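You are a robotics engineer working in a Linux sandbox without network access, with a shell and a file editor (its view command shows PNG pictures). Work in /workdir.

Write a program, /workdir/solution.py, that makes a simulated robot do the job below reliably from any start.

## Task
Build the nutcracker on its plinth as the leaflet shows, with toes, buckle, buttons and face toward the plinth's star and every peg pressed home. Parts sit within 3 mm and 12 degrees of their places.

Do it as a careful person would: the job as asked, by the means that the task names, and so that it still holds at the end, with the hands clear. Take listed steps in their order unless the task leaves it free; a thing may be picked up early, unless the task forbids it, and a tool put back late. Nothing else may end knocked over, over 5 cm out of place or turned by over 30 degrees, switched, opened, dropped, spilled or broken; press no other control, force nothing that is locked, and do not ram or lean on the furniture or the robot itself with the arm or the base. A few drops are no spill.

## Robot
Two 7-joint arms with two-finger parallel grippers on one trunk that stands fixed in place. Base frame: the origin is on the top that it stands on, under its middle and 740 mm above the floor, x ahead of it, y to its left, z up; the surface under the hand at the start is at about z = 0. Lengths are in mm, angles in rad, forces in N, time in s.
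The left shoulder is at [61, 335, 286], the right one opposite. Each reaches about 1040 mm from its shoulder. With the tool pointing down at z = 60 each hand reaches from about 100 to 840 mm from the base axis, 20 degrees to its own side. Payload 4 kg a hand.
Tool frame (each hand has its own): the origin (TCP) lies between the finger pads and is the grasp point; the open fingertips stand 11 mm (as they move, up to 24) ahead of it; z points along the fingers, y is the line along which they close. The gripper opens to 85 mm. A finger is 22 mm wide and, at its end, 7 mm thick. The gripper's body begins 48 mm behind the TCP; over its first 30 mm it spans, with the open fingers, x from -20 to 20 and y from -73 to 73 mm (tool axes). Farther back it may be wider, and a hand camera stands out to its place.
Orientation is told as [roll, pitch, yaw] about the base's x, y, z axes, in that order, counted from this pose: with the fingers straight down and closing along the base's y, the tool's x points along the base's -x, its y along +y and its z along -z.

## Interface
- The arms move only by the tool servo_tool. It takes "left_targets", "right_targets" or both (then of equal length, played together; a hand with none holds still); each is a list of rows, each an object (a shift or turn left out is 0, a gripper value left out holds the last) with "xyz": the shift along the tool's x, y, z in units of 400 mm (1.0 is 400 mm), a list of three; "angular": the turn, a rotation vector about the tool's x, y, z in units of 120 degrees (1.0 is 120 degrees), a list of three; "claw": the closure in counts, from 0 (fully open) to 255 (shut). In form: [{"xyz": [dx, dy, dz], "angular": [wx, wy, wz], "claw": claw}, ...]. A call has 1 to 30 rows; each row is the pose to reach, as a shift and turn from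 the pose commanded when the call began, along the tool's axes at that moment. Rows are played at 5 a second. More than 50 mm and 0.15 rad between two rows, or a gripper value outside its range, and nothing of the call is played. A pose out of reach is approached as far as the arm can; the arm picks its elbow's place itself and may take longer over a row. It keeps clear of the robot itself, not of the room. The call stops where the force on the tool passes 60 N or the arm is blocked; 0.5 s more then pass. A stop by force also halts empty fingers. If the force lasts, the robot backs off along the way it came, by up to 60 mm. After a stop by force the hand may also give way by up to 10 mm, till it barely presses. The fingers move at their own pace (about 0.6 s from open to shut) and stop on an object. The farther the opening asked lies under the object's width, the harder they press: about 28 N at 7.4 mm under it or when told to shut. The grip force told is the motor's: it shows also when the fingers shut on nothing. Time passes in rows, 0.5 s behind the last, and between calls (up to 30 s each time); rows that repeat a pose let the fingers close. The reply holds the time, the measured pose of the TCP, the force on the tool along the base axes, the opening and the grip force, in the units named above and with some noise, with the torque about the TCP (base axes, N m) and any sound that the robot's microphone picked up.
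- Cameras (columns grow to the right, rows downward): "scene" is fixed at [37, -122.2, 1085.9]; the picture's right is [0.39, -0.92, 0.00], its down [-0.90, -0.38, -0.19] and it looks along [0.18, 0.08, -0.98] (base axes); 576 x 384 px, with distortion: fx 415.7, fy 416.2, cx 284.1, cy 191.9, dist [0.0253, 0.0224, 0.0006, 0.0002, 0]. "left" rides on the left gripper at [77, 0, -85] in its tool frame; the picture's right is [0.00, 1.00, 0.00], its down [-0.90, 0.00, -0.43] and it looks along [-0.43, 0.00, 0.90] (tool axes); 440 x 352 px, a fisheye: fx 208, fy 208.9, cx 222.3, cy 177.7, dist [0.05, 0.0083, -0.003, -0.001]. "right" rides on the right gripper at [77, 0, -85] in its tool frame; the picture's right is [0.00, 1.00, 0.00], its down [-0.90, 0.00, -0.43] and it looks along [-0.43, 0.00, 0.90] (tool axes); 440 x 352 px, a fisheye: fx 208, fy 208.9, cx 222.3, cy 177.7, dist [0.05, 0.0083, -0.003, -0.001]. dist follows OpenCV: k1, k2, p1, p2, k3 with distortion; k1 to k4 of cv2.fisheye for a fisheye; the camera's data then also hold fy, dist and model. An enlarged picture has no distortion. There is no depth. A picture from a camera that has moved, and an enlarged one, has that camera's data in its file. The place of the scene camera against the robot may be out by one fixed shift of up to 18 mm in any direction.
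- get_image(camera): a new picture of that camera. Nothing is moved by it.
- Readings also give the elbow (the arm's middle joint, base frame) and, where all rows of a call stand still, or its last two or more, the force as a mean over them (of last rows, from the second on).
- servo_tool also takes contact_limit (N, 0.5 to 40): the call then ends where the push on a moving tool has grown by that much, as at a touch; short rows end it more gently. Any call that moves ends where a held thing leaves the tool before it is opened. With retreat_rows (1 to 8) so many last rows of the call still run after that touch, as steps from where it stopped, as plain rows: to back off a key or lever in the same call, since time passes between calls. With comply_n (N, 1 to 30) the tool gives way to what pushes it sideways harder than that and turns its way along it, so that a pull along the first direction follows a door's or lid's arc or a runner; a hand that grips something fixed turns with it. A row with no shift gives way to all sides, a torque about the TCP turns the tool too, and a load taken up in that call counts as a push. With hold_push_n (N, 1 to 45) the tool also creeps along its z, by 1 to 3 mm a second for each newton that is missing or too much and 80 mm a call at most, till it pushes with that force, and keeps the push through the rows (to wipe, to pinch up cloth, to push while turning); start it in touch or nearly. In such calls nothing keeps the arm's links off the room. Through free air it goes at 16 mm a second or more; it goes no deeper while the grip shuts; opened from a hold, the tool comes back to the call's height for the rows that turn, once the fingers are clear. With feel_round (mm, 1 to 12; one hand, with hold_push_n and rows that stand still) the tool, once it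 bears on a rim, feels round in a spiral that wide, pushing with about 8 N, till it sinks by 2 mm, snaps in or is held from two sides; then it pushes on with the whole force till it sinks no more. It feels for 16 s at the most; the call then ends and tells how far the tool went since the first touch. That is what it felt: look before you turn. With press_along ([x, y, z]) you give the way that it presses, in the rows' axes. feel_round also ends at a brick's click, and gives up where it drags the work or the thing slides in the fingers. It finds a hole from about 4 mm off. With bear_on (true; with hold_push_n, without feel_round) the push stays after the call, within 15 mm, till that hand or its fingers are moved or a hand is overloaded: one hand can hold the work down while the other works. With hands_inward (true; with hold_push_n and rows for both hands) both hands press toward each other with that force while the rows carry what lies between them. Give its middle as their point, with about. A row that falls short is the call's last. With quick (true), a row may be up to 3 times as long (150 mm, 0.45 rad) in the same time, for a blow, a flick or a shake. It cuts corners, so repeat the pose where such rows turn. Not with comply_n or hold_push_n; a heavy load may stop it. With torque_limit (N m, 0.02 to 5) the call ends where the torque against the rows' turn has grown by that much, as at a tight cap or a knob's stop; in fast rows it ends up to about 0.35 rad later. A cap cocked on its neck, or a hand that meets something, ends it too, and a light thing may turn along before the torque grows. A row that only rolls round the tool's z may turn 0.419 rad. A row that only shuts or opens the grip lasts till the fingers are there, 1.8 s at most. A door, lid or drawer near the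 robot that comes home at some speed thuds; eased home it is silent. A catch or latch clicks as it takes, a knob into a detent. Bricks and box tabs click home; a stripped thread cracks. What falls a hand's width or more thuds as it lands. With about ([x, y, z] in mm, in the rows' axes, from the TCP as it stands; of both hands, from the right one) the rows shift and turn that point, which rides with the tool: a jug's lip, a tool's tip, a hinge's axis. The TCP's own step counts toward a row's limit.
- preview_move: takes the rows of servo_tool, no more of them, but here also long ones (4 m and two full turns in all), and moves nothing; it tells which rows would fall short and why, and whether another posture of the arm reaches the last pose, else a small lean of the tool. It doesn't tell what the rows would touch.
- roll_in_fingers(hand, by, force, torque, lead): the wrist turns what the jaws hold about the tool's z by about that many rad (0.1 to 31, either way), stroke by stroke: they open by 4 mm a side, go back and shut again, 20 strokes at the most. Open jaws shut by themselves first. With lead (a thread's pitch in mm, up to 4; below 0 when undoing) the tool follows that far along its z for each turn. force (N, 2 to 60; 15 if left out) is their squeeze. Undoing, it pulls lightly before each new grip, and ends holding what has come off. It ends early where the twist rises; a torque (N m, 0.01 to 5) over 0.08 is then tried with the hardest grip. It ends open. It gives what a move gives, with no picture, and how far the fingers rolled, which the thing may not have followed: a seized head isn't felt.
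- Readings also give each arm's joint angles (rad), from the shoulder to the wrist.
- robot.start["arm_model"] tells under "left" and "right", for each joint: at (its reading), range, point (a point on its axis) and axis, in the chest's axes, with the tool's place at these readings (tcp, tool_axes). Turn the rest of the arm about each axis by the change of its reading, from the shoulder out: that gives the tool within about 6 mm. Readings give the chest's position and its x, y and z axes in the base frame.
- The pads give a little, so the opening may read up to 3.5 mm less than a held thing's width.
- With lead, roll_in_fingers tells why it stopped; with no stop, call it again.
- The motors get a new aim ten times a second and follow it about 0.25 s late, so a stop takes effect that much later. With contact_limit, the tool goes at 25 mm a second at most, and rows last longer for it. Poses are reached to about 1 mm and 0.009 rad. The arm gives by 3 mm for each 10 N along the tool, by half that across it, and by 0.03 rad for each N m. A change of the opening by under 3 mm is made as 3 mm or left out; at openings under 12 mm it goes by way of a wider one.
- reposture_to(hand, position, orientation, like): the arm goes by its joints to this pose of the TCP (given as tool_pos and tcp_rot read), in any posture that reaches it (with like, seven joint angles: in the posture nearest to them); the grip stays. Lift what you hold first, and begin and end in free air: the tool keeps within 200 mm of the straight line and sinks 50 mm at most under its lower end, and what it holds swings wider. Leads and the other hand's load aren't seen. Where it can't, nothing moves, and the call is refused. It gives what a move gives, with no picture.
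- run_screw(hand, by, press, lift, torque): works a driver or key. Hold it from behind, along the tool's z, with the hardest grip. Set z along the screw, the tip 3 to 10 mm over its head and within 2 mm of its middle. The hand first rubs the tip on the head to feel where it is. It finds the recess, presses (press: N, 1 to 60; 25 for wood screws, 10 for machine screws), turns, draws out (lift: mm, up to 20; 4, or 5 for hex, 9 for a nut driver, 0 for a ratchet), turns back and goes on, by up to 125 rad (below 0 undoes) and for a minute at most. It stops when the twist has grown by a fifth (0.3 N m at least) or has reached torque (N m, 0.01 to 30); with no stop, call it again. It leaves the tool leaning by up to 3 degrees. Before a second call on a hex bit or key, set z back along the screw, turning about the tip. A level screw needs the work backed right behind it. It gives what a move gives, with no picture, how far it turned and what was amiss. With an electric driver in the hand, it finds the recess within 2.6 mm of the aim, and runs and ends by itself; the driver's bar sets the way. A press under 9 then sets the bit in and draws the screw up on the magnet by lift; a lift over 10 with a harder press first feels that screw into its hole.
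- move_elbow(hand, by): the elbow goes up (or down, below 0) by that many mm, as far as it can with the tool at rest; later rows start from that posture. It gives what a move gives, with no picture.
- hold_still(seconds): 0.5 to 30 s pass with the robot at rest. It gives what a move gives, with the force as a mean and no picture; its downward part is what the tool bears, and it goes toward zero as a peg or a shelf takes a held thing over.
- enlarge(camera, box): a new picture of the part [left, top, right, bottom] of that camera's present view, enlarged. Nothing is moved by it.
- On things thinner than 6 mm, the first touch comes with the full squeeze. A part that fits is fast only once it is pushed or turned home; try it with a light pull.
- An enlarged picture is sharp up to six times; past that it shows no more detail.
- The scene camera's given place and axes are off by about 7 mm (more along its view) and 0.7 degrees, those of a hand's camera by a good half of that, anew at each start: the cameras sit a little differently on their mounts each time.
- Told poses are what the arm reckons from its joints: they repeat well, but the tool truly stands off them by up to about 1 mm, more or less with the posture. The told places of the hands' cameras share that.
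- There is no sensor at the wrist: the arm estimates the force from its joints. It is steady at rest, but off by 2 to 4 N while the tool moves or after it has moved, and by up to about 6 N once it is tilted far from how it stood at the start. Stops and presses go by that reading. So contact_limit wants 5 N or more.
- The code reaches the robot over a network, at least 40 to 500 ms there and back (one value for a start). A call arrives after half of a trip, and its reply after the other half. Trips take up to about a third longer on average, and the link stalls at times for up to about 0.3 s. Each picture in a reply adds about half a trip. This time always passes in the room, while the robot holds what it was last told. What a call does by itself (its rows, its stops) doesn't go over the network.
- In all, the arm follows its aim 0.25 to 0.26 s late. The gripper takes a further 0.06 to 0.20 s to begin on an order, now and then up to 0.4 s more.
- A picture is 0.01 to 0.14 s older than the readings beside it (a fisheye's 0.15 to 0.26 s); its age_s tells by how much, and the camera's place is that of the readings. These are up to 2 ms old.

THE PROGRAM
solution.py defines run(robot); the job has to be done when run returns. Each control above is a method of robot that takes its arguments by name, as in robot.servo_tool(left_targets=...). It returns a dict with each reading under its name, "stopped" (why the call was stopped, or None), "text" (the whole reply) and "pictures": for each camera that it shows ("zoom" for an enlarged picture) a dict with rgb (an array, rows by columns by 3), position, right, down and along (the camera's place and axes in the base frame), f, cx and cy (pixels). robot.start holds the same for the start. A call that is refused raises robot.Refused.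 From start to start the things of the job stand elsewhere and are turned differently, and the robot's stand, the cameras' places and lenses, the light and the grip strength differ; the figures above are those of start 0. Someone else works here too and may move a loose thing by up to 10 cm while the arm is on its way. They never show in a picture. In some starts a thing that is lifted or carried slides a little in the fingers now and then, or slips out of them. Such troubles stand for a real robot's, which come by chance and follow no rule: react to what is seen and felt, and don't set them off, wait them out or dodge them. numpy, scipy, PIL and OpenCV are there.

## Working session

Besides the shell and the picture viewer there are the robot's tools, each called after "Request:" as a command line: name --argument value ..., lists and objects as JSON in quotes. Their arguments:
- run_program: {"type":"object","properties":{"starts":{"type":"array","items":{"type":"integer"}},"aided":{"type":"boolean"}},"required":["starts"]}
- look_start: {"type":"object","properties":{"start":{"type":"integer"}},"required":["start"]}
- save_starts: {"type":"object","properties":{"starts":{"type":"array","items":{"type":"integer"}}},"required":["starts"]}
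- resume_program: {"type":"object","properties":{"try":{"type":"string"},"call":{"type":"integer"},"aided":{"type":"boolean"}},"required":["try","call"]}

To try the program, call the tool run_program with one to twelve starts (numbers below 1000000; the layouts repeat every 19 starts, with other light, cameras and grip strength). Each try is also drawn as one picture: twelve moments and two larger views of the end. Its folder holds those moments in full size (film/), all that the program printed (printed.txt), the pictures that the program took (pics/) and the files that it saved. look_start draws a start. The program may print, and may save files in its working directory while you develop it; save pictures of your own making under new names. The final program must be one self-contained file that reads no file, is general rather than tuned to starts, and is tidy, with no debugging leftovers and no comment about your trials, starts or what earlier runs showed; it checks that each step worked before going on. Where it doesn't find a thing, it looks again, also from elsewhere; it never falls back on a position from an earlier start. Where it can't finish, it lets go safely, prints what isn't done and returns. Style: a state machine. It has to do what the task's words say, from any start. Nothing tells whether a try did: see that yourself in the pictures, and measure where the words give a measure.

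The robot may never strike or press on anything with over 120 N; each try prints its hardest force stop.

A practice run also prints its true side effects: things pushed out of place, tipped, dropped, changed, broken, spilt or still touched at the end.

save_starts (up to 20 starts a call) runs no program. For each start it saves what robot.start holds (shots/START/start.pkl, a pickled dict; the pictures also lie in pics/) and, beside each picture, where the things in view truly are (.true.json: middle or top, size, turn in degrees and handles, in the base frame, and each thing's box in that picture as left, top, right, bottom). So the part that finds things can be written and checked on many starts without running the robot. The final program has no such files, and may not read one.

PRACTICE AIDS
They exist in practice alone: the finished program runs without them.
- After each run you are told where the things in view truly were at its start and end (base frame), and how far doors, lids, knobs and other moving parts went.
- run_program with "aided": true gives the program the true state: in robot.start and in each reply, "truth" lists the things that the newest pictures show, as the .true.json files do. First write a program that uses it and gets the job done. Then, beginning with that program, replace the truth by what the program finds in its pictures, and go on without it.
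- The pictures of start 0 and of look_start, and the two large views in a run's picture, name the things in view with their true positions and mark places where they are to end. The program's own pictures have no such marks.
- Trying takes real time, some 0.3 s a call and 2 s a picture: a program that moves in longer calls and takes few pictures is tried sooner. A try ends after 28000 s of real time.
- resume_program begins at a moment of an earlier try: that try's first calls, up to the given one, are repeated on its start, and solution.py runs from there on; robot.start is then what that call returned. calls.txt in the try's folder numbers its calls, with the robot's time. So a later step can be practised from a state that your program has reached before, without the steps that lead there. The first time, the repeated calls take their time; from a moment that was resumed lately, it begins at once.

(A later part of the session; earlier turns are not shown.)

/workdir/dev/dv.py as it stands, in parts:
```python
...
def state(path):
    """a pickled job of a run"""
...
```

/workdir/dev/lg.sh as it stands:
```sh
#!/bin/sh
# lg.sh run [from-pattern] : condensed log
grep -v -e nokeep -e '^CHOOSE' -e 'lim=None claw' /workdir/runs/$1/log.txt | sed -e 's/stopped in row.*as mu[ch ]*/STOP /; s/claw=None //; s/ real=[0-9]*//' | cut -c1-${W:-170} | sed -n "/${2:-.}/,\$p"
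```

Request:
run_program --starts '[84,85,86,87,88,89,90,91,92,93,94,95]'

```text
start 84: the program ran to its end; ended at 1896 s after 894 calls; force stops 0; side effects: none; picture: runs/036_start84/film.png
truly, at the start (base frame, mm): plinth middle [310.0, -78.0, 12.0], turned -29.0 degrees; belted waist middle [200.0, 216.0, 23.0], turned 57.0 degrees; bent arm middle [372.0, -241.0, 54.0], turned -90.0 degrees; straight arm middle [385.0, -308.0, 49.0], turned -90.0 degrees; long staff middle [386.0, -415.0, 96.0], turned -90.0 degrees; booted leg middle [197.0, 332.0, 10.0], turned 12.0 degrees; booted leg middle [259.0, 285.0, 46.0], turned -90.0 degrees; buttoned coat middle [375.0, 181.0, 34.0], turned -90.0 degrees; bearded head middle [375.0, 330.0, 30.0], turned -90.0 degrees; tall hat middle [142.0, -211.0, 20.0], turned -62.0 degrees; hat plume middle [198.0, -343.0, 7.0], turned 62.0 degrees; toy drum middle [182.0, -417.0, 15.0], turned -87.0 degrees; nutcracker leaflet middle [575.0, 12.0, 133.0], turned -92.0 degrees; head board middle [325.0, -320.0, 37.0], turned -90.0 degrees; body board middle [325.0, 250.0, 8.0], turned -90.0 degrees
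truly, at the end (base frame, mm): plinth middle [310.0, -78.0, 12.0], turned -29.0 degrees; belted waist middle [316.0, -68.0, 99.0], turned -29.0 degrees; bent arm middle [282.0, -64.0, 141.0], turned -29.0 degrees; straight arm middle [345.0, -84.0, 136.0], turned -29.0 degrees; long staff middle [268.0, -72.0, 105.0], turned -121.0 degrees; booted leg middle [302.0, -66.0, 55.0], turned -29.0 degrees; booted leg middle [325.0, -79.0, 55.0], turned -27.0 degrees; buttoned coat middle [317.0, -68.0, 131.0], turned -29.0 degrees; bearded head middle [317.0, -68.0, 175.0], turned -30.0 degrees; tall hat middle [317.0, -68.0, 216.0], turned -82.0 degrees; hat plume middle [317.0, -68.0, 251.0], turned 77.0 degrees; toy drum middle [338.0, -119.0, 32.0], turned -60.0 degrees; head board middle [325.0, -320.0, 37.0], turned -90.0 degrees; body board middle [325.0, 250.0, 8.0], turned -90.0 degrees
The nutcracker is built.

start 85: the program ran to its end; ended at 1499 s after 797 calls; force stops 0; side effects: none; picture: runs/036_start85/film.png
truly, at the start (base frame, mm): plinth middle [402.0, -2.0, 12.0], turned 178.0 degrees; belted waist middle [297.0, 411.0, 28.0], turned 126.0 degrees; bent arm middle [438.0, -164.0, 54.0], turned -90.0 degrees; straight arm middle [452.0, -231.0, 49.0], turned -90.0 degrees; long staff middle [453.0, -337.0, 96.0], turned -90.0 degrees; booted leg middle [217.0, 220.0, 10.0], turned 162.0 degrees; booted leg middle [205.0, 299.0, 12.0], turned -89.0 degrees; buttoned coat middle [446.0, 158.0, 20.0], turned 161.0 degrees; bearded head middle [479.0, 534.0, 17.0], turned 75.0 degrees; tall hat middle [229.0, -104.0, 20.0], turned 109.0 degrees; hat plume middle [232.0, -307.0, 8.0], turned -35.0 degrees; toy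 drum middle [185.0, -223.0, 18.0], turned 65.0 degrees; head board middle [392.0, -242.0, 37.0], turned -90.0 degrees; nutcracker leaflet middle [632.0, 79.0, 133.0], turned -90.0 degrees; body board middle [385.0, 350.0, 8.0], turned -90.0 degrees
truly, at the end (base frame, mm): plinth middle [402.0, -3.0, 12.0], turned 178.0 degrees; belted waist middle [402.0, -15.0, 99.0], turned 177.0 degrees; bent arm middle [435.0, -3.0, 141.0], turned 177.0 degrees; straight arm middle [370.0, -13.0, 136.0], turned 177.0 degrees; long staff middle [444.0, 10.0, 105.0], turned -144.0 degrees; booted leg middle [389.0, -9.0, 55.0], turned 176.0 degrees; booted leg middle [415.0, -10.0, 55.0], turned 178.0 degrees; buttoned coat middle [402.0, -15.0, 131.0], turned 177.0 degrees; bearded head middle [402.0, -15.0, 175.0], turned 177.0 degrees; tall hat middle [402.0, -15.0, 216.0], turned 66.0 degrees; hat plume middle [402.0, -15.0, 251.0], turned 79.0 degrees; toy drum middle [359.0, 21.0, 32.0], turned 171.0 degrees; body board middle [385.0, 350.0, 8.0], turned -90.0 degrees
The nutcracker is built.

start 86: the program ran to its end; ended at 1900 s after 950 calls; force stops 0; side effects: none; picture: runs/036_start86/film.png
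truly, at the start (base frame, mm): plinth middle [431.0, 4.0, 12.0], turned -61.0 degrees; belted waist middle [253.0, 197.0, 24.0], turned -180.0 degrees; bent arm middle [422.0, -241.0, 54.0], turned -90.0 degrees; straight arm middle [435.0, -308.0, 49.0], turned -90.0 degrees; long staff middle [435.0, -415.0, 96.0], turned -90.0 degrees; booted leg middle [221.0, 372.0, 10.0], turned 32.0 degrees; booted leg middle [309.0, 285.0, 46.0], turned -90.0 degrees; buttoned coat middle [425.0, 181.0, 34.0], turned -90.0 degrees; bearded head middle [540.0, 245.0, 17.0], turned -88.0 degrees; tall hat middle [227.0, -200.0, 20.0], turned 151.0 degrees; hat plume middle [248.0, -422.0, 8.0], turned -138.0 degrees; toy drum middle [184.0, -332.0, 18.0], turned 88.0 degrees; head board middle [375.0, -320.0, 37.0], turned -90.0 degrees; body board middle [375.0, 250.0, 8.0], turned -90.0 degrees; nutcracker leaflet middle [625.0, 4.0, 133.0], turned -90.0 degrees
truly, at the end (base frame, mm): plinth middle [432.0, 4.0, 12.0], turned -61.0 degrees; belted waist middle [442.0, 10.0, 99.0], turned -61.0 degrees; bent arm middle [415.0, 31.0, 141.0], turned -61.0 degrees; straight arm middle [458.0, -19.0, 136.0], turned -61.0 degrees; long staff middle [400.0, 32.0, 105.0], turned -36.0 degrees; booted leg middle [431.0, 18.0, 55.0], turned -61.0 degrees; booted leg middle [444.0, -4.0, 55.0], turned -61.0 degrees; buttoned coat middle [443.0, 9.0, 131.0], turned -61.0 degrees; bearded head middle [443.0, 9.0, 175.0], turned -60.0 degrees; tall hat middle [443.0, 9.0, 216.0], turned -111.0 degrees; hat plume middle [443.0, 9.0, 251.0], turned -67.0 degrees; toy drum middle [434.0, -45.0, 32.0], turned -4.0 degrees; head board middle [375.0, -320.0, 37.0], turned -90.0 degrees
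head: the fingers did not close on it
head: stopped in row 6 (left hand): the held thing left the tool; the commanded pose is now the measured one
head: it slipped out of the fingers
head: it is not where it was seen
head: it is not where it was seen
head: stopped in row 6 (left hand): the held thing left the tool; the commanded pose is now the measured one
head: stopped in row 15 (left hand): the held thing left the tool; the commanded pose is now the measured one
The nutcracker is built.

start 87: the program ran to its end; ended at 1438 s after 808 calls; force stops 0; side effects: none; picture: runs/036_start87/film.png
truly, at the start (base frame, mm): plinth middle [312.0, -14.0, 12.0], turned 10.0 degrees; belted waist middle [350.0, 180.0, 28.0], turned -93.0 degrees; bent arm middle [424.0, -249.0, 54.0], turned -87.0 degrees; straight arm middle [441.0, -315.0, 49.0], turned -87.0 degrees; long staff middle [447.0, -421.0, 96.0], turned -87.0 degrees; booted leg middle [251.0, 200.0, 11.0], turned 59.0 degrees; booted leg middle [308.0, 260.0, 46.0], turned -90.0 degrees; buttoned coat middle [423.0, 155.0, 34.0], turned -90.0 degrees; bearded head middle [623.0, 237.0, 17.0], turned 61.0 degrees; tall hat middle [317.0, -243.0, 31.0], turned -87.0 degrees; hat plume middle [258.0, -364.0, 8.0], turned -140.0 degrees; toy drum middle [176.0, -348.0, 18.0], turned 23.0 degrees; nutcracker leaflet middle [625.0, -35.0, 133.0], turned -90.0 degrees; head board middle [382.0, -329.0, 37.0], turned -87.0 degrees; body board middle [373.0, 224.0, 8.0], turned -90.0 degrees
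truly, at the end (base frame, mm): plinth middle [312.0, -14.0, 12.0], turned 10.0 degrees; belted waist middle [310.0, -2.0, 99.0], turned 9.0 degrees; bent arm middle [280.0, -20.0, 141.0], turned 9.0 degrees; straight arm middle [342.0, 3.0, 136.0], turned 9.0 degrees; long staff middle [274.0, -35.0, 105.0], turned 18.0 degrees; booted leg middle [298.0, -10.0, 55.0], turned 10.0 degrees; booted leg middle [323.0, -5.0, 55.0], turned 11.0 degrees; buttoned coat middle [310.0, -2.0, 131.0], turned 9.0 degrees; bearded head middle [310.0, -2.0, 175.0], turned 10.0 degrees; tall hat middle [310.0, -2.0, 216.0], turned 27.0 degrees; hat plume middle [310.0, -2.0, 251.0], turned -72.0 degrees; toy drum middle [359.0, -28.0, 32.0], turned -8.0 degrees; head board middle [382.0, -330.0, 37.0], turned -87.0 degrees
The nutcracker is built.

start 88: the program ran to its end; ended at 1496 s after 810 calls; force stops 0; side effects: none; picture: runs/036_start88/film.png
truly, at the start (base frame, mm): plinth middle [296.0, -17.0, 12.0], turned 12.0 degrees; belted waist middle [253.0, 262.0, 23.0], turned 78.0 degrees; bent arm middle [422.0, -191.0, 54.0], turned -90.0 degrees; straight arm middle [435.0, -258.0, 49.0], turned -90.0 degrees; long staff middle [435.0, -365.0, 96.0], turned -90.0 degrees; booted leg middle [249.0, 354.0, 10.0], turned 12.0 degrees; booted leg middle [309.0, 335.0, 46.0], turned -90.0 degrees; buttoned coat middle [425.0, 231.0, 34.0], turned -90.0 degrees; bearded head middle [478.0, 473.0, 17.0], turned 96.0 degrees; tall hat middle [119.0, -201.0, 20.0], turned 175.0 degrees; hat plume middle [252.0, -377.0, 8.0], turned -48.0 degrees; toy drum middle [315.0, -260.0, 23.0], turned -90.0 degrees; nutcracker leaflet middle [614.0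, 63.0, 133.0], turned -93.0 degrees; head board middle [375.0, -270.0, 37.0], turned -90.0 degrees; body board middle [375.0, 300.0, 8.0], turned -90.0 degrees
truly, at the end (base frame, mm): plinth middle [296.0, -17.0, 12.0], turned 12.0 degrees; belted waist middle [294.0, -5.0, 99.0], turned 12.0 degrees; bent arm middle [265.0, -25.0, 141.0], turned 12.0 degrees; straight arm middle [325.0, 2.0, 136.0], turned 12.0 degrees; long staff middle [260.0, -40.0, 105.0], turned 11.0 degrees; booted leg middle [307.0, -8.0, 55.0], turned 11.0 degrees; booted leg middle [282.0, -13.0, 55.0], turned 12.0 degrees; buttoned coat middle [293.0, -5.0, 131.0], turned 12.0 degrees; bearded head middle [293.0, -5.0, 175.0], turned 12.0 degrees; tall hat middle [293.0, -5.0, 216.0], turned -72.0 degrees; hat plume middle [293.0, -5.0, 251.0], turned 154.0 degrees; toy drum middle [343.0, -29.0, 32.0], turned -149.0 degrees; body board middle [375.0, 300.0, 8.0], turned -90.0 degrees; head board middle [375.0, -270.0, 37.0], turned -90.0 degrees
hat: it has moved
plume: the fingers did not close on it
The nutcracker is built.

start 89: the program ran to its end; ended at 1446 s after 876 calls; force stops 0; side effects: none; picture: runs/036_start89/film.png
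truly, at the start (base frame, mm): plinth middle [336.0, -77.0, 12.0], turned -177.0 degrees; belted waist middle [347.0, 163.0, 28.0], turned -179.0 degrees; bent arm middle [447.0, -298.0, 54.0], turned -93.0 degrees; straight arm middle [457.0, -366.0, 49.0], turned -93.0 degrees; long staff middle [452.0, -472.0, 96.0], turned -92.0 degrees; booted leg middle [233.0, 123.0, 10.0], turned 13.0 degrees; booted leg middle [309.0, 235.0, 46.0], turned -90.0 degrees; buttoned coat middle [425.0, 131.0, 34.0], turned -90.0 degrees; bearded head middle [510.0, 452.0, 17.0], turned 57.0 degrees; tall hat middle [304.0, -209.0, 20.0], turned 176.0 degrees; hat plume middle [245.0, -455.0, 8.0], turned -135.0 degrees; toy drum middle [205.0, -377.0, 18.0], turned 73.0 degrees; nutcracker leaflet middle [632.0, -94.0, 133.0], turned -90.0 degrees; body board middle [375.0, 200.0, 8.0], turned -90.0 degrees; head board middle [397.0, -375.0, 37.0], turned -93.0 degrees
truly, at the end (base frame, mm): plinth middle [336.0, -77.0, 12.0], turned -177.0 degrees; belted waist middle [337.0, -89.0, 99.0], turned -175.0 degrees; bent arm middle [369.0, -73.0, 141.0], turned -175.0 degrees; straight arm middle [305.0, -92.0, 136.0], turned -175.0 degrees; long staff middle [375.0, -60.0, 105.0], turned 52.0 degrees; booted leg middle [350.0, -83.0, 55.0], turned -177.0 degrees; booted leg middle [324.0, -84.0, 55.0], turned -175.0 degrees; buttoned coat middle [338.0, -89.0, 131.0], turned -175.0 degrees; bearded head middle [338.0, -89.0, 175.0], turned -175.0 degrees; tall hat middle [338.0, -89.0, 216.0], turned 171.0 degrees; hat plume middle [338.0, -89.0, 251.0], turned -54.0 degrees; toy drum middle [291.0, -58.0, 32.0], turned -137.0 degrees; head board middle [397.0, -375.0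, 37.0], turned -92.0 degrees
first leg: it has moved
plume: stopped in row 19 (right hand): the held thing left the tool; the commanded pose is now the measured one
plume: it is not where it was seen
The nutcracker is built.

start 90: the program ran to its end; ended at 1808 s after 1036 calls; force stops 0; side effects: none; picture: runs/036_start90/film.png
truly, at the start (base frame, mm): plinth middle [398.0, 4.0, 12.0], turned -22.0 degrees; belted waist middle [343.0, 179.0, 28.0], turned -38.0 degrees; bent arm middle [427.0, -248.0, 54.0], turned -92.0 degrees; straight arm middle [438.0, -316.0, 49.0], turned -92.0 degrees; long staff middle [435.0, -422.0, 96.0], turned -92.0 degrees; booted leg middle [228.0, 192.0, 10.0], turned -156.0 degrees; booted leg middle [309.0, 285.0, 46.0], turned -90.0 degrees; buttoned coat middle [425.0, 181.0, 34.0], turned -90.0 degrees; bearded head middle [551.0, 248.0, 17.0], turned 110.0 degrees; tall hat middle [250.0, -184.0, 20.0], turned 169.0 degrees; hat plume middle [252.0, -399.0, 8.0], turned -47.0 degrees; toy drum middle [222.0, -340.0, 15.0], turned -94.0 degrees; nutcracker leaflet middle [622.0, -13.0, 133.0], turned -92.0 degrees; body board middle [375.0, 250.0, 8.0], turned -90.0 degrees; head board middle [378.0, -325.0, 37.0], turned -92.0 degrees
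truly, at the end (base frame, mm): plinth middle [397.0, 4.0, 12.0], turned -22.0 degrees; belted waist middle [402.0, 15.0, 99.0], turned -23.0 degrees; bent arm middle [367.0, 15.0, 141.0], turned -23.0 degrees; straight arm middle [432.0, 3.0, 136.0], turned -23.0 degrees; long staff middle [355.0, 5.0, 105.0], turned -15.0 degrees; booted leg middle [388.0, 15.0, 55.0], turned -25.0 degrees; booted leg middle [412.0, 5.0, 55.0], turned -23.0 degrees; buttoned coat middle [403.0, 15.0, 131.0], turned -23.0 degrees; bearded head middle [403.0, 15.0, 175.0], turned -23.0 degrees; tall hat middle [402.0, 15.0, 216.0], turned 46.0 degrees; hat plume middle [402.0, 15.0, 251.0], turned -105.0 degrees; toy drum middle [430.0, -33.0, 32.0], turned -169.0 degrees; head board middle [378.0, -325.0, 37.0], turned -92.0 degrees
coat: it does not show in the hand
coat: it does not show in the hand
coat: it does not show in the hand
coat: it does not show in the hand
plume: stopped in row 12 (right hand): the held thing left the tool; the commanded pose is now the measured one
staff: stopped in row 11 (right hand): the held thing left the tool; the commanded pose is now the measured one
The nutcracker is built.

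start 91: the program ran to its end; ended at 1484 s after 793 calls; force stops 0; side effects: none; picture: runs/036_start91/film.png
truly, at the start (base frame, mm): plinth middle [347.0, -26.0, 12.0], turned -169.0 degrees; belted waist middle [380.0, 176.0, 28.0], turned -20.0 degrees; bent arm middle [422.0, -241.0, 54.0], turned -90.0 degrees; straight arm middle [435.0, -308.0, 49.0], turned -90.0 degrees; long staff middle [436.0, -415.0, 96.0], turned -90.0 degrees; booted leg middle [174.0, 147.0, 10.0], turned 150.0 degrees; booted leg middle [309.0, 285.0, 46.0], turned -90.0 degrees; buttoned coat middle [543.0, 260.0, 20.0], turned -103.0 degrees; bearded head middle [425.0, 330.0, 30.0], turned -90.0 degrees; tall hat middle [315.0, -230.0, 31.0], turned -90.0 degrees; hat plume middle [253.0, -331.0, 8.0], turned 158.0 degrees; toy drum middle [157.0, -343.0, 18.0], turned 113.0 degrees; head board middle [375.0, -320.0, 37.0], turned -90.0 degrees; body board middle [375.0, 250.0, 8.0], turned -90.0 degrees; nutcracker leaflet middle [611.0, -48.0, 133.0], turned -90.0 degrees
truly, at the end (base frame, mm): plinth middle [347.0, -26.0, 12.0], turned -169.0 degrees; belted waist middle [349.0, -38.0, 99.0], turned -170.0 degrees; bent arm middle [379.0, -19.0, 141.0], turned -170.0 degrees; straight arm middle [318.0, -43.0, 136.0], turned -170.0 degrees; long staff middle [384.0, -4.0, 105.0], turned -172.0 degrees; booted leg middle [361.0, -30.0, 55.0], turned -173.0 degrees; booted leg middle [335.0, -35.0, 55.0], turned -169.0 degrees; buttoned coat middle [349.0, -38.0, 131.0], turned -170.0 degrees; bearded head middle [349.0, -38.0, 175.0], turned -168.0 degrees; tall hat middle [349.0, -38.0, 216.0], turned -1.0 degrees; hat plume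 middle [349.0, -38.0, 251.0], turned -130.0 degrees; toy drum middle [300.0, -13.0, 32.0], turned -144.0 degrees; head board middle [375.0, -320.0, 37.0], turned -90.0 degrees; body board middle [375.0, 250.0, 8.0], turned -90.0 degrees
The nutcracker is built.

start 92: the program ran to its end; ended at 1330 s after 737 calls; force stops 0; side effects: none; picture: runs/036_start92/film.png
truly, at the start (base frame, mm): plinth middle [368.0, 128.0, 12.0], turned 177.0 degrees; belted waist middle [343.0, 419.0, 28.0], turned 91.0 degrees; bent arm middle [422.0, -41.0, 54.0], turned -90.0 degrees; straight arm middle [435.0, -109.0, 49.0], turned -90.0 degrees; long staff middle [435.0, -215.0, 96.0], turned -90.0 degrees; booted leg middle [199.0, 309.0, 10.0], turned -159.0 degrees; booted leg middle [220.0, 452.0, 10.0], turned -110.0 degrees; buttoned coat middle [426.0, 382.0, 34.0], turned -91.0 degrees; bearded head middle [428.0, 531.0, 30.0], turned -91.0 degrees; tall hat middle [160.0, -230.0, 20.0], turned -91.0 degrees; hat plume middle [315.0, -190.0, 24.0], turned -90.0 degrees; toy drum middle [164.0, -134.0, 18.0], turned -102.0 degrees; nutcracker leaflet middle [626.0, 232.0, 133.0], turned -88.0 degrees; head board middle [375.0, -120.0, 37.0], turned -90.0 degrees; body board middle [377.0, 451.0, 8.0], turned -91.0 degrees
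truly, at the end (base frame, mm): plinth middle [368.0, 127.0, 12.0], turned 177.0 degrees; belted waist middle [367.0, 116.0, 99.0], turned 177.0 degrees; bent arm middle [401.0, 128.0, 141.0], turned 177.0 degrees; straight arm middle [335.0, 117.0, 136.0], turned 177.0 degrees; long staff middle [409.0, 140.0, 105.0], turned -83.0 degrees; booted leg middle [354.0, 121.0, 55.0], turned 177.0 degrees; booted leg middle [380.0, 120.0, 55.0], turned -177.0 degrees; buttoned coat middle [368.0, 116.0, 131.0], turned 177.0 degrees; bearded head middle [368.0, 116.0, 175.0], turned 174.0 degrees; tall hat middle [368.0, 116.0, 216.0], turned 27.0 degrees; hat plume middle [368.0, 116.0, 251.0], turned 74.0 degrees; toy drum middle [325.0, 151.0, 32.0], turned -114.0 degrees; body board middle [377.0, 451.0, 8.0], turned -91.0 degrees
The nutcracker is built.

start 93: the program ran to its end; ended at 1348 s after 805 calls; force stops 0; side effects: none; picture: runs/036_start93/film.png
truly, at the start (base frame, mm): plinth middle [312.0, -38.0, 12.0], turned 42.0 degrees; belted waist middle [270.0, 185.0, 28.0], turned -90.0 degrees; bent arm middle [358.0, -239.0, 54.0], turned -84.0 degrees; straight arm middle [379.0, -304.0, 49.0], turned -84.0 degrees; long staff middle [391.0, -410.0, 96.0], turned -84.0 degrees; booted leg middle [196.0, 308.0, 10.0], turned 6.0 degrees; booted leg middle [259.0, 285.0, 46.0], turned -90.0 degrees; buttoned coat middle [375.0, 181.0, 34.0], turned -90.0 degrees; bearded head middle [375.0, 330.0, 30.0], turned -90.0 degrees; tall hat middle [164.0, -256.0, 20.0], turned 160.0 degrees; hat plume middle [201.0, -364.0, 8.0], turned 159.0 degrees; toy drum middle [260.0, -318.0, 23.0], turned -84.0 degrees; nutcracker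 leaflet middle [566.0, -10.0, 133.0], turned -88.0 degrees; head board middle [321.0, -322.0, 37.0], turned -84.0 degrees; body board middle [325.0, 250.0, 8.0], turned -90.0 degrees
truly, at the end (base frame, mm): plinth middle [312.0, -38.0, 12.0], turned 42.0 degrees; belted waist middle [304.0, -29.0, 99.0], turned 43.0 degrees; bent arm middle [289.0, -61.0, 141.0], turned 42.0 degrees; straight arm middle [328.0, -8.0, 136.0], turned 43.0 degrees; long staff middle [292.0, -76.0, 105.0], turned 62.0 degrees; booted leg middle [317.0, -25.0, 55.0], turned 42.0 degrees; booted leg middle [298.0, -42.0, 55.0], turned 42.0 degrees; buttoned coat middle [304.0, -29.0, 131.0], turned 43.0 degrees; bearded head middle [304.0, -30.0, 175.0], turned 43.0 degrees; tall hat middle [304.0, -30.0, 216.0], turned -85.0 degrees; hat plume middle [304.0, -30.0, 251.0], turned -63.0 degrees; toy drum middle [359.0, -25.0, 32.0], turned -168.0 degrees; head board middle [320.0, -322.0, 37.0], turned -84.0 degrees; body board middle [325.0, 250.0, 8.0], turned -90.0 degrees
waist: it has moved
The nutcracker is built.

start 94: the program ran to its end; ended at 1803 s after 894 calls; force stops 0; side effects: none; picture: runs/036_start94/film.png
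truly, at the start (base frame, mm): plinth middle [343.0, 40.0, 12.0], turned -12.0 degrees; belted waist middle [275.0, 291.0, 28.0], turned -127.0 degrees; bent arm middle [368.0, -175.0, 54.0], turned -89.0 degrees; straight arm middle [382.0, -242.0, 49.0], turned -89.0 degrees; long staff middle [383.0, -348.0, 96.0], turned -89.0 degrees; booted leg middle [259.0, 395.0, 46.0], turned -90.0 degrees; booted leg middle [150.0, 357.0, 10.0], turned -100.0 degrees; buttoned coat middle [374.0, 126.0, 20.0], turned -10.0 degrees; bearded head middle [502.0, 455.0, 17.0], turned 149.0 degrees; tall hat middle [121.0, -233.0, 20.0], turned 10.0 degrees; hat plume middle [165.0, -277.0, 8.0], turned -121.0 degrees; toy drum middle [168.0, -325.0, 15.0], turned 89.0 degrees; nutcracker leaflet middle [559.0, 35.0, 133.0], turned -87.0 degrees; body board middle [325.0, 300.0, 8.0], turned -90.0 degrees; head board middle [322.0, -254.0, 37.0], turned -89.0 degrees
truly, at the end (base frame, mm): plinth middle [344.0, 40.0, 12.0], turned -12.0 degrees; belted waist middle [346.0, 52.0, 99.0], turned -12.0 degrees; bent arm middle [312.0, 45.0, 141.0], turned -13.0 degrees; straight arm middle [378.0, 45.0, 136.0], turned -12.0 degrees; long staff middle [301.0, 34.0, 105.0], turned 51.0 degrees; booted leg middle [332.0, 49.0, 55.0], turned -13.0 degrees; booted leg middle [358.0, 43.0, 55.0], turned -11.0 degrees; buttoned coat middle [346.0, 51.0, 131.0], turned -12.0 degrees; bearded head middle [346.0, 51.0, 175.0], turned -14.0 degrees; tall hat middle [346.0, 51.0, 216.0], turned 41.0 degrees; hat plume middle [346.0, 51.0, 251.0], turned 64.0 degrees; toy drum middle [382.0, 9.0, 32.0], turned 105.0 degrees; body board middle [325.0, 300.0, 8.0], turned -90.0 degrees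; head board middle [321.0, -254.0, 37.0], turned -89.0 degrees
first leg: it has moved
The nutcracker is built.

start 95: the program ran to its end; ended at 1577 s after 785 calls; force stops 0; side effects: none; picture: runs/036_start95/film.png
truly, at the start (base frame, mm): plinth middle [317.0, -23.0, 12.0], turned -45.0 degrees; belted waist middle [345.0, 176.0, 28.0], turned -42.0 degrees; bent arm middle [419.0, -242.0, 54.0], turned -87.0 degrees; straight arm middle [437.0, -308.0, 49.0], turned -87.0 degrees; long staff middle [443.0, -414.0, 96.0], turned -87.0 degrees; booted leg middle [190.0, 388.0, 10.0], turned 97.0 degrees; booted leg middle [306.0, 267.0, 46.0], turned -95.0 degrees; buttoned coat middle [413.0, 154.0, 34.0], turned -95.0 degrees; bearded head middle [469.0, 414.0, 17.0], turned 161.0 degrees; tall hat middle [154.0, -192.0, 20.0], turned -118.0 degrees; hat plume middle [215.0, -328.0, 8.0], turned -118.0 degrees; toy drum middle [317.0, -316.0, 23.0], turned -87.0 degrees; head board middle [378.0, -323.0, 37.0], turned -87.0 degrees; body board middle [369.0, 227.0, 8.0], turned -95.0 degrees; nutcracker leaflet middle [621.0, -4.0, 133.0], turned -90.0 degrees
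truly, at the end (base frame, mm): plinth middle [317.0, -23.0, 12.0], turned -45.0 degrees; belted waist middle [325.0, -14.0, 99.0], turned -46.0 degrees; bent arm middle [293.0, 0.0, 141.0], turned -46.0 degrees; straight arm middle [348.0, -37.0, 136.0], turned -46.0 degrees; long staff middle [278.0, -4.0, 105.0], turned -123.0 degrees; booted leg middle [331.0, -27.0, 55.0], turned -44.0 degrees; booted leg middle [312.0, -9.0, 55.0], turned -47.0 degrees; buttoned coat middle [326.0, -14.0, 131.0], turned -46.0 degrees; bearded head middle [326.0, -14.0, 175.0], turned -47.0 degrees; tall hat middle [326.0, -14.0, 216.0], turned -175.0 degrees; hat plume middle [326.0, -14.0, 251.0], turned -91.0 degrees; toy drum middle [332.0, -69.0, 32.0], turned -2.0 degrees; head board middle [378.0, -323.0, 37.0], turned -87.0 degrees
second leg: stopped in row 5 (left hand): the held thing left the tool; the commanded pose is now the measured one
head: stopped in row 11 (left hand): the held thing left the tool; the commanded pose is now the measured one
The nutcracker is built.
```

```bash
cd /workdir/dev; grep -H "SHORT\|REFUSED" /workdir/runs/036_*/log.txt | cut -c19-260 | head -20; echo; W=170 ./lg.sh 036_start90 "LOCATE coat" | sed -n 1,60p
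```

```text
start92/log.txt:   REFUSED reposture_to was refused: it found no way there; nothing moved [1.08, 0.39, -0.17, 2.16, -1.87, -1.33, -1.43] [0.88, 0.55, -0.08, 2.27, -1.28, -1.71, -1.15] [529.0, -189.0, 403.0]
start92/log.txt:   REFUSED reposture_to was refused: it found no way there; nothing moved [-0.37, 0.2, -0.13, 1.52, -0.3, 1.57, 1.67] [-0.22, 0.62, -0.33, 1.36, -0.43, 1.5, 0.99] [492.0, -172.0, 278.0]
start92/log.txt:   REFUSED reposture_to was refused: it found no way there; nothing moved [-0.29, 0.4, -0.21, 1.45, -0.38, 1.54, 1.34] [-0.22, 0.62, -0.33, 1.36, -0.43, 1.5, 0.99] [492.0, -172.0, 278.0]

LOCATE coat #452 t=759
   pin o038 1069.0 [424.3 181.1  33.6] tilt 0 first 0.89/2.8 best[0] 0.89/2.8
PICK coat #458 t=767
   plan l c=1.5 g=0.7 w=61+13.0 as=0 at=[-0.5  1.7 29.8] lean 15/15 (0, 12, 112)
   follow o039 first 0.85/2.8 moved [0.2 0.3]
INSPECT coat #467 t=790
   follow o040 first 0.10/-0.2 best[1] 0.29/2.6 moved None
CARRY coat #469 t=791
   plan l c=0.3 g=0.0 w=61+None as=0 at=[-0.5  1.6 30.1] lean -1/15 (0, 12, 112)
ALIGN coat #475 t=806
   gauge o041 None fig [0. 0. 0.] first 0.06/-0.4 best[1] 0.37/2.6 moved None
RECOVER coat #479 t=808 it does not show in the hand
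INSPECT coat #479 t=808
   follow o042 first 0.10/-0.8 best[3] 0.40/2.0 moved None
CARRY coat #480 t=808
   plan l c=0.2 g=0.0 w=61+None as=0 at=[-0.5  1.6 30.1] lean -1/15 (0, 12, 112)
ALIGN coat #482 t=811
   gauge o043 None fig [0. 0. 0.] first 0.06/-0.3 best[2] 0.43/2.7 moved None
RECOVER coat #486 t=814 it does not show in the hand
INSPECT coat #486 t=814
   follow o044 first 0.11/-0.8 best[2] 0.41/2.0 moved None
CARRY coat #487 t=814
   plan l c=0.2 g=0.0 w=61+None as=0 at=[-0.5  1.6 30.1] lean -1/15 (0, 12, 112)
ALIGN coat #489 t=817
   gauge o045 None fig [0. 0. 0.] first 0.07/-0.3 best[1] 0.25/2.4 moved None
RECOVER coat #493 t=819 it does not show in the hand
INSPECT coat #493 t=819
   follow o046 first 0.11/-0.8 best[2] 0.34/2.0 moved None
CARRY coat #494 t=819
   plan l c=0.2 g=0.0 w=61+None as=0 at=[-0.5  1.6 30.1] lean -1/15 (0, 12, 112)
ALIGN coat #496 t=822
   gauge o047 None fig [0. 0. 0.] first 0.06/-0.4 best[1] 0.25/2.3 moved None
RECOVER coat #500 t=825 it does not show in the hand
SET_ASIDE coat #500 t=825
    #505 l lim=7 w=57.5 F=[ 0.5 -1.8  2.5] off=[-127.1  125.7  -54.9] STOP 
LOCATE coat #508 t=841
   pin o048 112.0 [324.5 192.8  32.2] tilt 90 first 0.47/2.6 best[2] 0.57/2.7
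   pin o049 938.0 [334.4 192.7  32.8] tilt 90 first 0.65/2.8 best[2] 0.73/2.8
PICK coat #518 t=856
   plan l c=5.0 g=1.1 w=62+13.0 as=0 at=[ 0.   7.3 21. ] lean 1/90 (0, 12, 112)
   follow o050 first 0.76/2.7 moved [0.7 0.5]
INSPECT coat #529 t=882
   follow o051 first 0.73/2.3 moved [0.4 0.3]
CARRY coat #531 t=883
   plan l c=2.4 g=0.0 w=62+None as=0 at=[ 0.1  6.4 21.1] lean -1/90 (0, 12, 112)
ALIGN coat #540 t=901
   gauge o052 off [ 0.4 -0.3 67.6] 0.5 fig [-0.7 -0.8 -0.2] first 0.65/0.4 best[1] 0.66/0.4 moved [0.7 0.4]
   gauge o053 off [-0.4 -0.9 21.4] 0.3 fig [ 0.1  0.9 -0. ] first 0.71/0.3 moved [0.2 0.3]
INSERT coat #549 t=910
    #551 l lim=7 w=61.5 F=[-1.   1.4  1.1] off=[0.1 0.  7.6] STOP 
    push #551 6.4/2 6.3/6 6.3/8 6.3/9 6.2/11 5.8/13 5.4/15 4.6/17 4.2/18 4.3/20 0.6/16snap 0.5/17 0.4/18 0.3/20 0.2/21 -0.5/23 side [ 0.2 -0.5] F [ 0.2  1.7 23.2]
VERIFY coat #571 t=932
   gauge o054 off [ 0.3 -0.1  0.1] 0.9 fig [-0.1 -0.4  0. ] first 0.85/1.8 moved [0.7 0.6]
LOCATE straight arm #574 t=933
   pin o055 8703.0 [ 438.3 -315.    48. ] tilt 1 first 0.78/2.5 best[0] 0.78/2.5
PICK straight arm #581 t=944
   plan r c=3.8 g=2.9 w=18+13.0 as=0 at=[22.3  0.   9.5] lean 14/15 (23, 12, 160)
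   follow o056 first 0.86/2.6 moved [0.2 0.8]
INSPECT straight arm #591 t=967
   follow o057 first 0.82/1.6 moved [1.1 0.7]
```

```bash
cd /workdir/dev; W=170 ./lg.sh 036_start86 "LOCATE head" | grep -v "gauge\|follow" | sed -n 1,75p
```

```text
LOCATE head #476 t=904
   pin o047 5682.0 [539.6 246.1  17.4] tilt 90 first 0.63/2.4 best[0] 0.63/2.4
PICK head #485 t=923
   plan l c=10.7 g=2.5 w=29+13.0 as=0 at=[17.  -4.6 -3. ] lean 0/10 [358.4 167.5  32.8]
RECOVER head #493 t=954 the fingers did not close on it
LOCATE head #495 t=958
   pin o049 4840.0 [541.1 255.8  15.9] tilt 89 first 0.68/2.6 best[0] 0.68/2.6
PICK head #502 t=968
   plan l c=10.9 g=2.8 w=35+13.0 as=0 at=[20.8  0.5 28.6] lean 26/18 [358.4 152.5  32.8]
RECOVER head #512 t=1003 stopped in row 6 (left hand): the held thing left the tool; the commanded pose is now the measured one
LOCATE head #513 t=1004
   pin o051 3262.0 [560.8 249.7  16.2] tilt 90 first 0.64/2.2 best[1] 0.63/2.2
PICK head #521 t=1022
   plan l c=11.5 g=4.6 w=20+13.0 as=0 at=[-9.4 19.4 -0.4] lean 25/25 [353.3 299.7  34. ]
INSPECT head #530 t=1052
CARRY head #532 t=1053
   plan l c=7.6 g=0.0 w=21+None as=0 at=[ -1.6  10.7 -30.7] lean -1/41 [350.4 270.   34.7]
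RECOVER head #533 t=1056 it slipped out of the fingers
LOCATE head #533 t=1056
   pin o054 None [491.1 213.8  33.3] tilt 44 first 0.08/2.4 best[0] 0.08/2.4
   pin o055 None [491.1 213.8  33.3] tilt 44 first 0.05/1.6 best[1] 0.11/1.8
   pin o056 None [491.1 213.8  33.3] tilt 44 first 0.10/1.9 best[0] 0.10/1.9
RECOVER head #548 t=1091 it is not where it was seen
SURVEY head #548 t=1091
TAKE_STOCK head #580 t=1152
    #597 reposture_to stopped (left hand): the held thing left the tool; the commanded pose is now the measured one thud
   [ -50.  755. -655.  615.] figure [432.5   3.6  -0.1] [array([ 375.3, -319.8,   36.4]), array([374.8, 249.7,   7.2])]
   head [513.2 452.8  25.3] tilt 35; hat [ 226.5 -199.5   18.8] tilt 89; plume [ 248.  -421.6    7.1] tilt 90; staff [ 435.2 -414.8   94.5] tilt 0
LOCATE head #600 t=1193
RECOVER head #603 t=1213 it is not where it was seen
SURVEY head #603 t=1213
TAKE_STOCK head #635 t=1273
   [ -50.  755. -655.  615.] figure [432.5   4.5  -0.4] [array([ 375.7, -320. ,   36.5]), array([375.8, 249.9,   7.2])]
   head [710.1 496.4  16.2] tilt 88; hat [ 226.9 -199.7   19.3] tilt 89; plume [ 248.  -421.6    7.4] tilt 89; staff [ 435.6 -414.7   94.1] tilt 0
LOCATE head #659 t=1324
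   pin o065 3562.0 [709.5 496.6  16.1] tilt 90 first 0.59/2.5 best[1] 0.58/2.5
PICK head #668 t=1351
   plan l c=10.3 g=1.8 w=35+13.0 as=0 at=[ 7.7 12.6  5.4] lean 30/30 [345.  266.3  34.3]
INSPECT head #680 t=1388
CARRY head #682 t=1390
   plan l c=7.4 g=0.0 w=35+None as=0 at=[ 8.4 12.7  5.3] lean -1/30 [345.  266.3  34.3]
RECOVER head #685 t=1397 stopped in row 6 (left hand): the held thing left the tool; the commanded pose is now the measured one
LOCATE head #685 t=1397
   pin o068 5436.0 [510.1 376.4  16.7] tilt 90 first 0.77/2.6 best[0] 0.77/2.6
PICK head #692 t=1408
   plan l c=4.8 g=1.8 w=35+13.0 as=0 at=[-15.7  10.3  33. ] lean 20/90 (0, 12, 160)
INSPECT head #702 t=1435
CARRY head #704 t=1436
   plan l c=2.2 g=0.0 w=35+None as=0 at=[-16.    9.9  33.5] lean -1/89 (0, 12, 160)
RECOVER head #711 t=1459 stopped in row 15 (left hand): the held thing left the tool; the commanded pose is now the measured one
LOCATE head #711 t=1459
   pin o071 4081.0 [304.2  38.1  16.7] tilt 90 first 0.73/2.4 best[1] 0.73/2.4
PICK head #718 t=1470
   plan l c=3.9 g=1.5 w=35+13.0 as=0 at=[-13.9   7.5  36.8] lean 30/60 (0, 12, 160)
INSPECT head #732 t=1509
CARRY head #734 t=1510
   plan l c=1.7 g=0.0 w=35+None as=0 at=[-14.3   7.5  37. ] lean -1/60 (0, 12, 160)
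ALIGN head #741 t=1530
INSERT head #750 t=1539
    #752 l lim=7 w=33.6 F=[-2.5  1.3 -1.5] off=[-0.   0.5  6.1] STOP 
    push #752 5.6/0 5.9/3 5.8/6 5.8/8 5.5/10 5.2/12 5.0/14 4.7/16 4.2/18 3.8/20 3.8/19 0.4/16snap 0.3/17 0.2/19 0.2/21 0.2/25 side [ 0.8 -0.7] F [-2.   0.2 24.6]
VERIFY head #772 t=1564
LOCATE hat #775 t=1566
   pin o077 5238.0 [ 227.  -200.2   19.3] tilt 89 first 0.78/2.7 best[0] 0.78/2.7
PICK hat #782 t=1580
   plan r c=4.6 g=2.4 w=39+13.0 as=0 at=[-13.   10.5  27. ] lean 29/60 (0, 12, 200)
INSPECT hat #792 t=1608
CARRY hat #794 t=1610
   plan r c=1.2 g=0.0 w=40+None as=0 at=[-13.   10.8  27.7] lean -1/60 (0, 12, 200)
ALIGN hat #805 t=1635
INSERT hat #814 t=1645
    #816 r lim=7 w=39.2 F=[-3.1  3.2  2.4] off=[-0.4  0.6  4.1] STOP 
    push #816 4.1/5 4.1/7 4.0/8 1.7/7 1.3/8snap 0.4/9 0.3/10 0.2/14 0.2/16 side [-0.9  0.5] F [-4.2  0.4 16.2]
VERIFY hat #829 t=1664
LOCATE plume #832 t=1665
```

```bash
cd /workdir/dev; cat mo.py; python3 mo.py 036_start86 52 53 54; cp /workdir/v/a.png /workdir/v/b.png; python3 mo.py 036_start90 39 40 41; python3 - <<'E'
from dv import *
for s in ('036_start86/state532_carry.pkl','036_start86/state533_choose.pkl'):
    job=state(s); a=job.arm; print(s,a.width,a.held_width,job.link.readings['left_gripper_force'])
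E
sed -n '/def follow/,/def gauge/p' p5_room.py; grep -h "left the tool" /workdir/runs/03[356]_*/log.txt | grep "w=" | sed 's/.*\(w=[0-9.]*\).*/\1/' | sort | uniq -c | sort -k2 | tr '\n' ' '
```

```text
import sys,glob
from PIL import Image
W=1760; run=sys.argv[1]
ims=[Image.open(glob.glob(f'/workdir/runs/{run}/o{int(n):03d}*')[0]) for n in sys.argv[2:]]; x=y=0; M=Image.new('RGB',(W,440*8))
for im in ims:
    if x+im.width>W: x=0;y+=440
    M.paste(im,(x,y)); x+=im.width
M.crop((0,0,W if y else x,y+440)).save('/workdir/v/a.png')
036_start86/state532_carry.pkl 8.0 21.0 41.6
036_start86/state533_choose.pkl 8.0 21.0 42.0
    def follow(self, part, pose, views, scene):
        """The pose of a part that should be at this one but may have slid, or None if it is not there."""
        shape, witness = part.shape, Witness(views, scene)
        best = judge(witness, scene, shape, pose, (2.5, 2.5, 2.5, 4, 4, 4))
        if best.share < 0.7:
            steps = np.random.default_rng(0).normal(size=(1500, 6)) * (7, 7, 7, 0.2, 0.2, 0.2)
            poses, scores = witness.search(shape, nudged(pose, steps, carry(pose, shape.centre)),
                                           np.array([3, 3, 3, 8, 8, 8]))
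            trials = [judge(witness, scene, shape, other) for other in poses[distinct(shape, poses, scores, 4, 3)]]
            better = [trial for trial in trials
                      if trial.hits > 1.15 * best.hits + 8 and trial.share > max(best.share, 0.45)]
            best = max(better, key=lambda trial: trial.score, default=best)
        if best.share < 0.36 or best.share + best.quality / 5 < 0.2:
            return None
        return spun_like(best.body.pose, pose) if part.symmetric else best.body.pose

    def gauge(self, part, pose, views):
     25 w=0.0       1 w=19.6       1 w=33.6       1 w=7.9 
```

View /workdir/v/b.png

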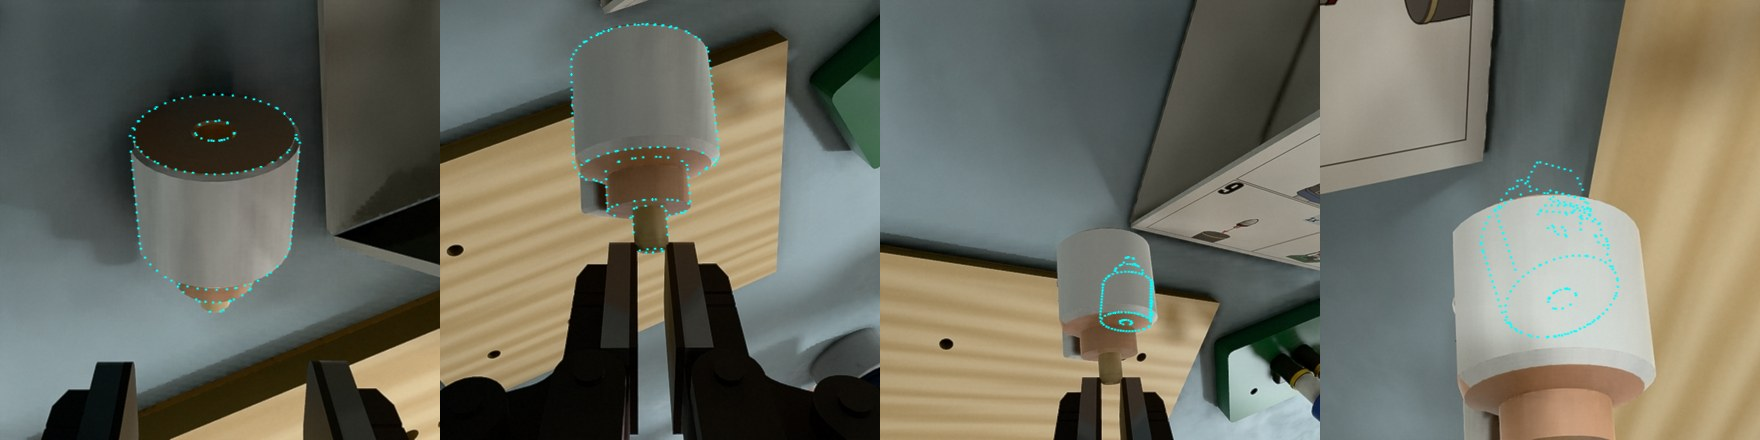

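View /workdir/v/a.png

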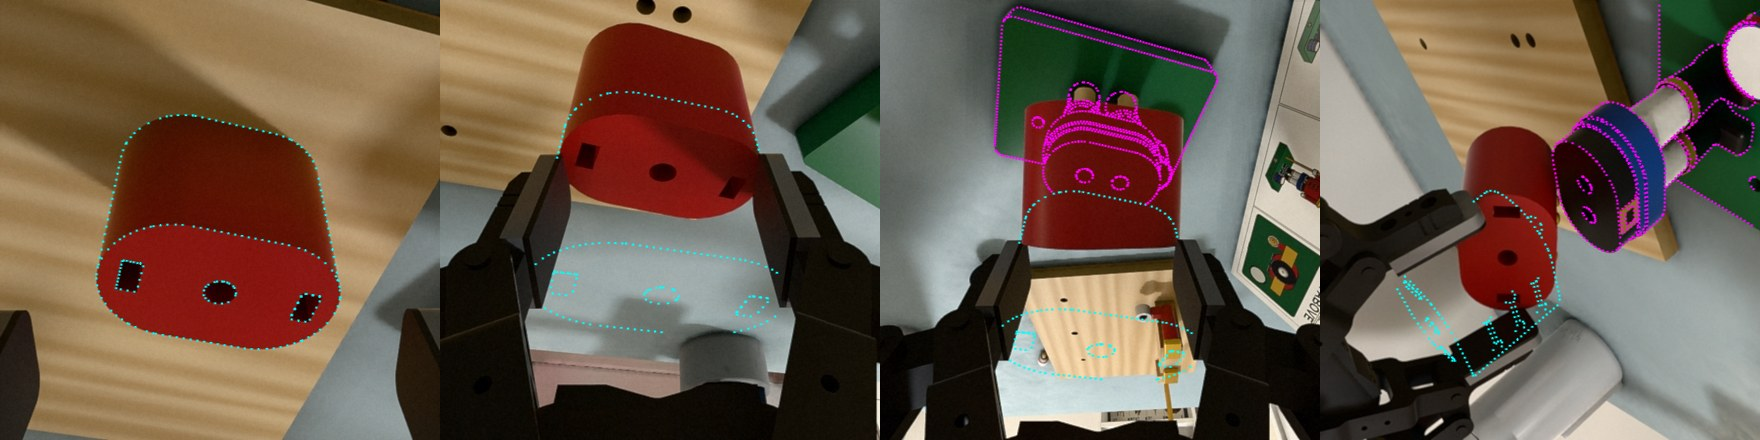

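```bash
cd /workdir/runs; for f in 03[356]_*/log.txt; do grep -A3 "^INSPECT" $f | grep -A2 "follow.*None" | grep "follow" | sed "s#^#${f%/*} #" | cut -c1-120; done; echo; grep -B1 -A5 "w=\(19.6\|33.6\|7.9\) .*left the tool" 03[356]_*/log.txt | sed 's/log.txt//' | cut -c1-170; echo; grep -h -c "slipped out" 03[356]_*/log.txt | tr '\n' ' '; grep -H "slipped out" 03[356]_*/log.txt | cut -c1-100
```

```text
033_start60    follow o070 first 0.35/1.4 best[3] 0.13/2.1 moved None
036_start90    follow o040 first 0.10/-0.2 best[1] 0.29/2.6 moved None
036_start90    follow o042 first 0.10/-0.8 best[3] 0.40/2.0 moved None
036_start90    follow o044 first 0.11/-0.8 best[2] 0.41/2.0 moved None
036_start90    follow o046 first 0.11/-0.8 best[2] 0.34/2.0 moved None

033_start62/-    #318 l lim=None claw=255 w=58.0 F=[-0.3 -0.1 -2.3] off=  
033_start62/:    #320 l lim=None claw=None w=33.6 F=[-0.4 -1.3 -4.4] off=[143.9 110.5  18.1] stopped in row 10 (left hand): the held thing left the tool; the comma thud
033_start62/-RECOVER waist #320 t=657 real=807 stopped in row 10 (left hand): the held thing left the tool; the commanded pose is now the measured one
033_start62/-CHOOSE waist #321 t=658 real=807
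033_start62/-LOCATE waist #321 t=658 real=807
033_start62/-   pin o028 719.0 [223.8 297.6  28. ] tilt 0 first 0.67/2.8 best[0] 0.67/2.8
033_start62/-PICK waist #330 t=678 real=830
--
033_start71/-    #624 l lim=None claw=255 w=34.0 F=[ 1.3  2.5 -0.8] off=  
033_start71/:    #626 l lim=None claw=None w=19.6 F=[ 2.  -0.9 -1.2] off=[ 33.2 283.6 -44. ] stopped in row 11 (left hand): the held thing left the tool; the comma 
033_start71/-RECOVER head #626 t=1334 real=1682 stopped in row 11 (left hand): the held thing left the tool; the commanded pose is now the measured one
033_start71/-CHOOSE head #627 t=1335 real=1684
033_start71/-LOCATE head #627 t=1335 real=1684
033_start71/-   pin o059 None [652.4 186.3  19.1] tilt 90 first 0.06/2.3 best[2] 0.06/2.4
033_start71/-RECOVER head #636 t=1356 real=1707 it is not where it was seen
--
036_start95/-LAY_DOWN head #501 t=990 real=1199
036_start95/:    #502 l lim=9 claw=None w=7.9 F=[-2.2  0.4  0.9] off=[-124.6  143.9  -90.3] stopped in row 11 (left hand): the held thing left the tool; the comma 
036_start95/-RECOVER head #502 t=992 real=1202 stopped in row 11 (left hand): the held thing left the tool; the commanded pose is now the measured one
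036_start95/-CHOOSE head #503 t=994 real=1204
036_start95/-LOCATE head #503 t=994 real=1204
036_start95/-   pin o054 6769.0 [328.9 129.2  34.4] tilt 89 first 0.56/2.2 best[0] 0.56/2.2
036_start95/-PICK head #509 t=1002 real=1218

0 0 0 0 0 0 0 0 0 0 0 0 0 0 0 0 0 0 0 0 0 0 0 0 0 0 1 0 0 0 0 0 0 0 0 0 036_start86/log.txt:RECOVER head #533 t=1056 real=1255 it slipped out of the fingers
```

```bash
cd /workdir/dev; W=170 ./lg.sh 033_start60 | grep -B4 -A12 "follow o070" | cut -c1-150; python3 mo.py 033_start60 69 70; cd ../runs; for f in 03[356]_*/log.txt; do grep -A1 "^INSPECT" $f | grep -v "^--" | paste - - | awk '{n=$2; s=0; for(i=1;i<=NF;i++) if($i ~ /^[01]\.[0-9][0-9]\/-?[0-9]/){split($i,a,"/"); if(a[1]>s) s=a[1]}; if(s<0.5) print n,s}'; done | sort | tr '\n' ';'
```

```text
PICK staff #688 t=1274
   plan r c=1.9 g=1.5 w=14+13.0 as=0 at=[ -2.6  -1.5 171.8] lean 0/0 (-41, -15, 24)
   follow o069 first 0.69/1.2 best[2] 0.66/1.5 moved [1.8 0.4]
INSPECT staff #697 t=1296
   follow o070 first 0.35/1.4 best[3] 0.13/2.1 moved None
CARRY staff #699 t=1297
   plan r c=0.3 g=0.0 w=15+None as=0 at=[ -2.7  -1.8 171.7] lean -1/0 (-41, -15, 24)
ALIGN staff #708 t=1330
   gauge o071 off [ -0.6  -0.3 173.3] 0.3 fig [-0.   1.5 -0.1] first 0.81/1.4 moved [0.6 0.2]
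   gauge o072 off [ -0.8   1.  127.4] 0.5 fig [-0.3 -0.1  0.2] first 0.74/1.4 moved [0.3 0.2]
   gauge o073 off [ 0.9 -0.1 21.4] 0.2 fig [0.2 0.1 1. ] first 0.82/1.3 moved [0.5 0.2]
INSERT staff #722 t=1348
    #724 r lim=7 w=14.0 F=[ 0.3 -1.8  2.7] off=[ 0.7 -0.4  0. ]  
    push #724 -0.6/4 -0.6/7 -0.6/9 side [-0.7  0.4] F [-0.1 -2.2  8.8]
VERIFY staff #731 t=1360
   gauge o074 off [ 0.2 -0.3 -0.2] 0.6 fig [-0.1  0.3 -0.3] first 0.77/1.0 moved [1.6 0.9]
FINISH  #734 t=1362
coat 0.29;coat 0.34;coat 0.40;coat 0.41;first 0.45;first 0.49;head 0.39;head 0.49;head 0.49;staff 0.35;
```

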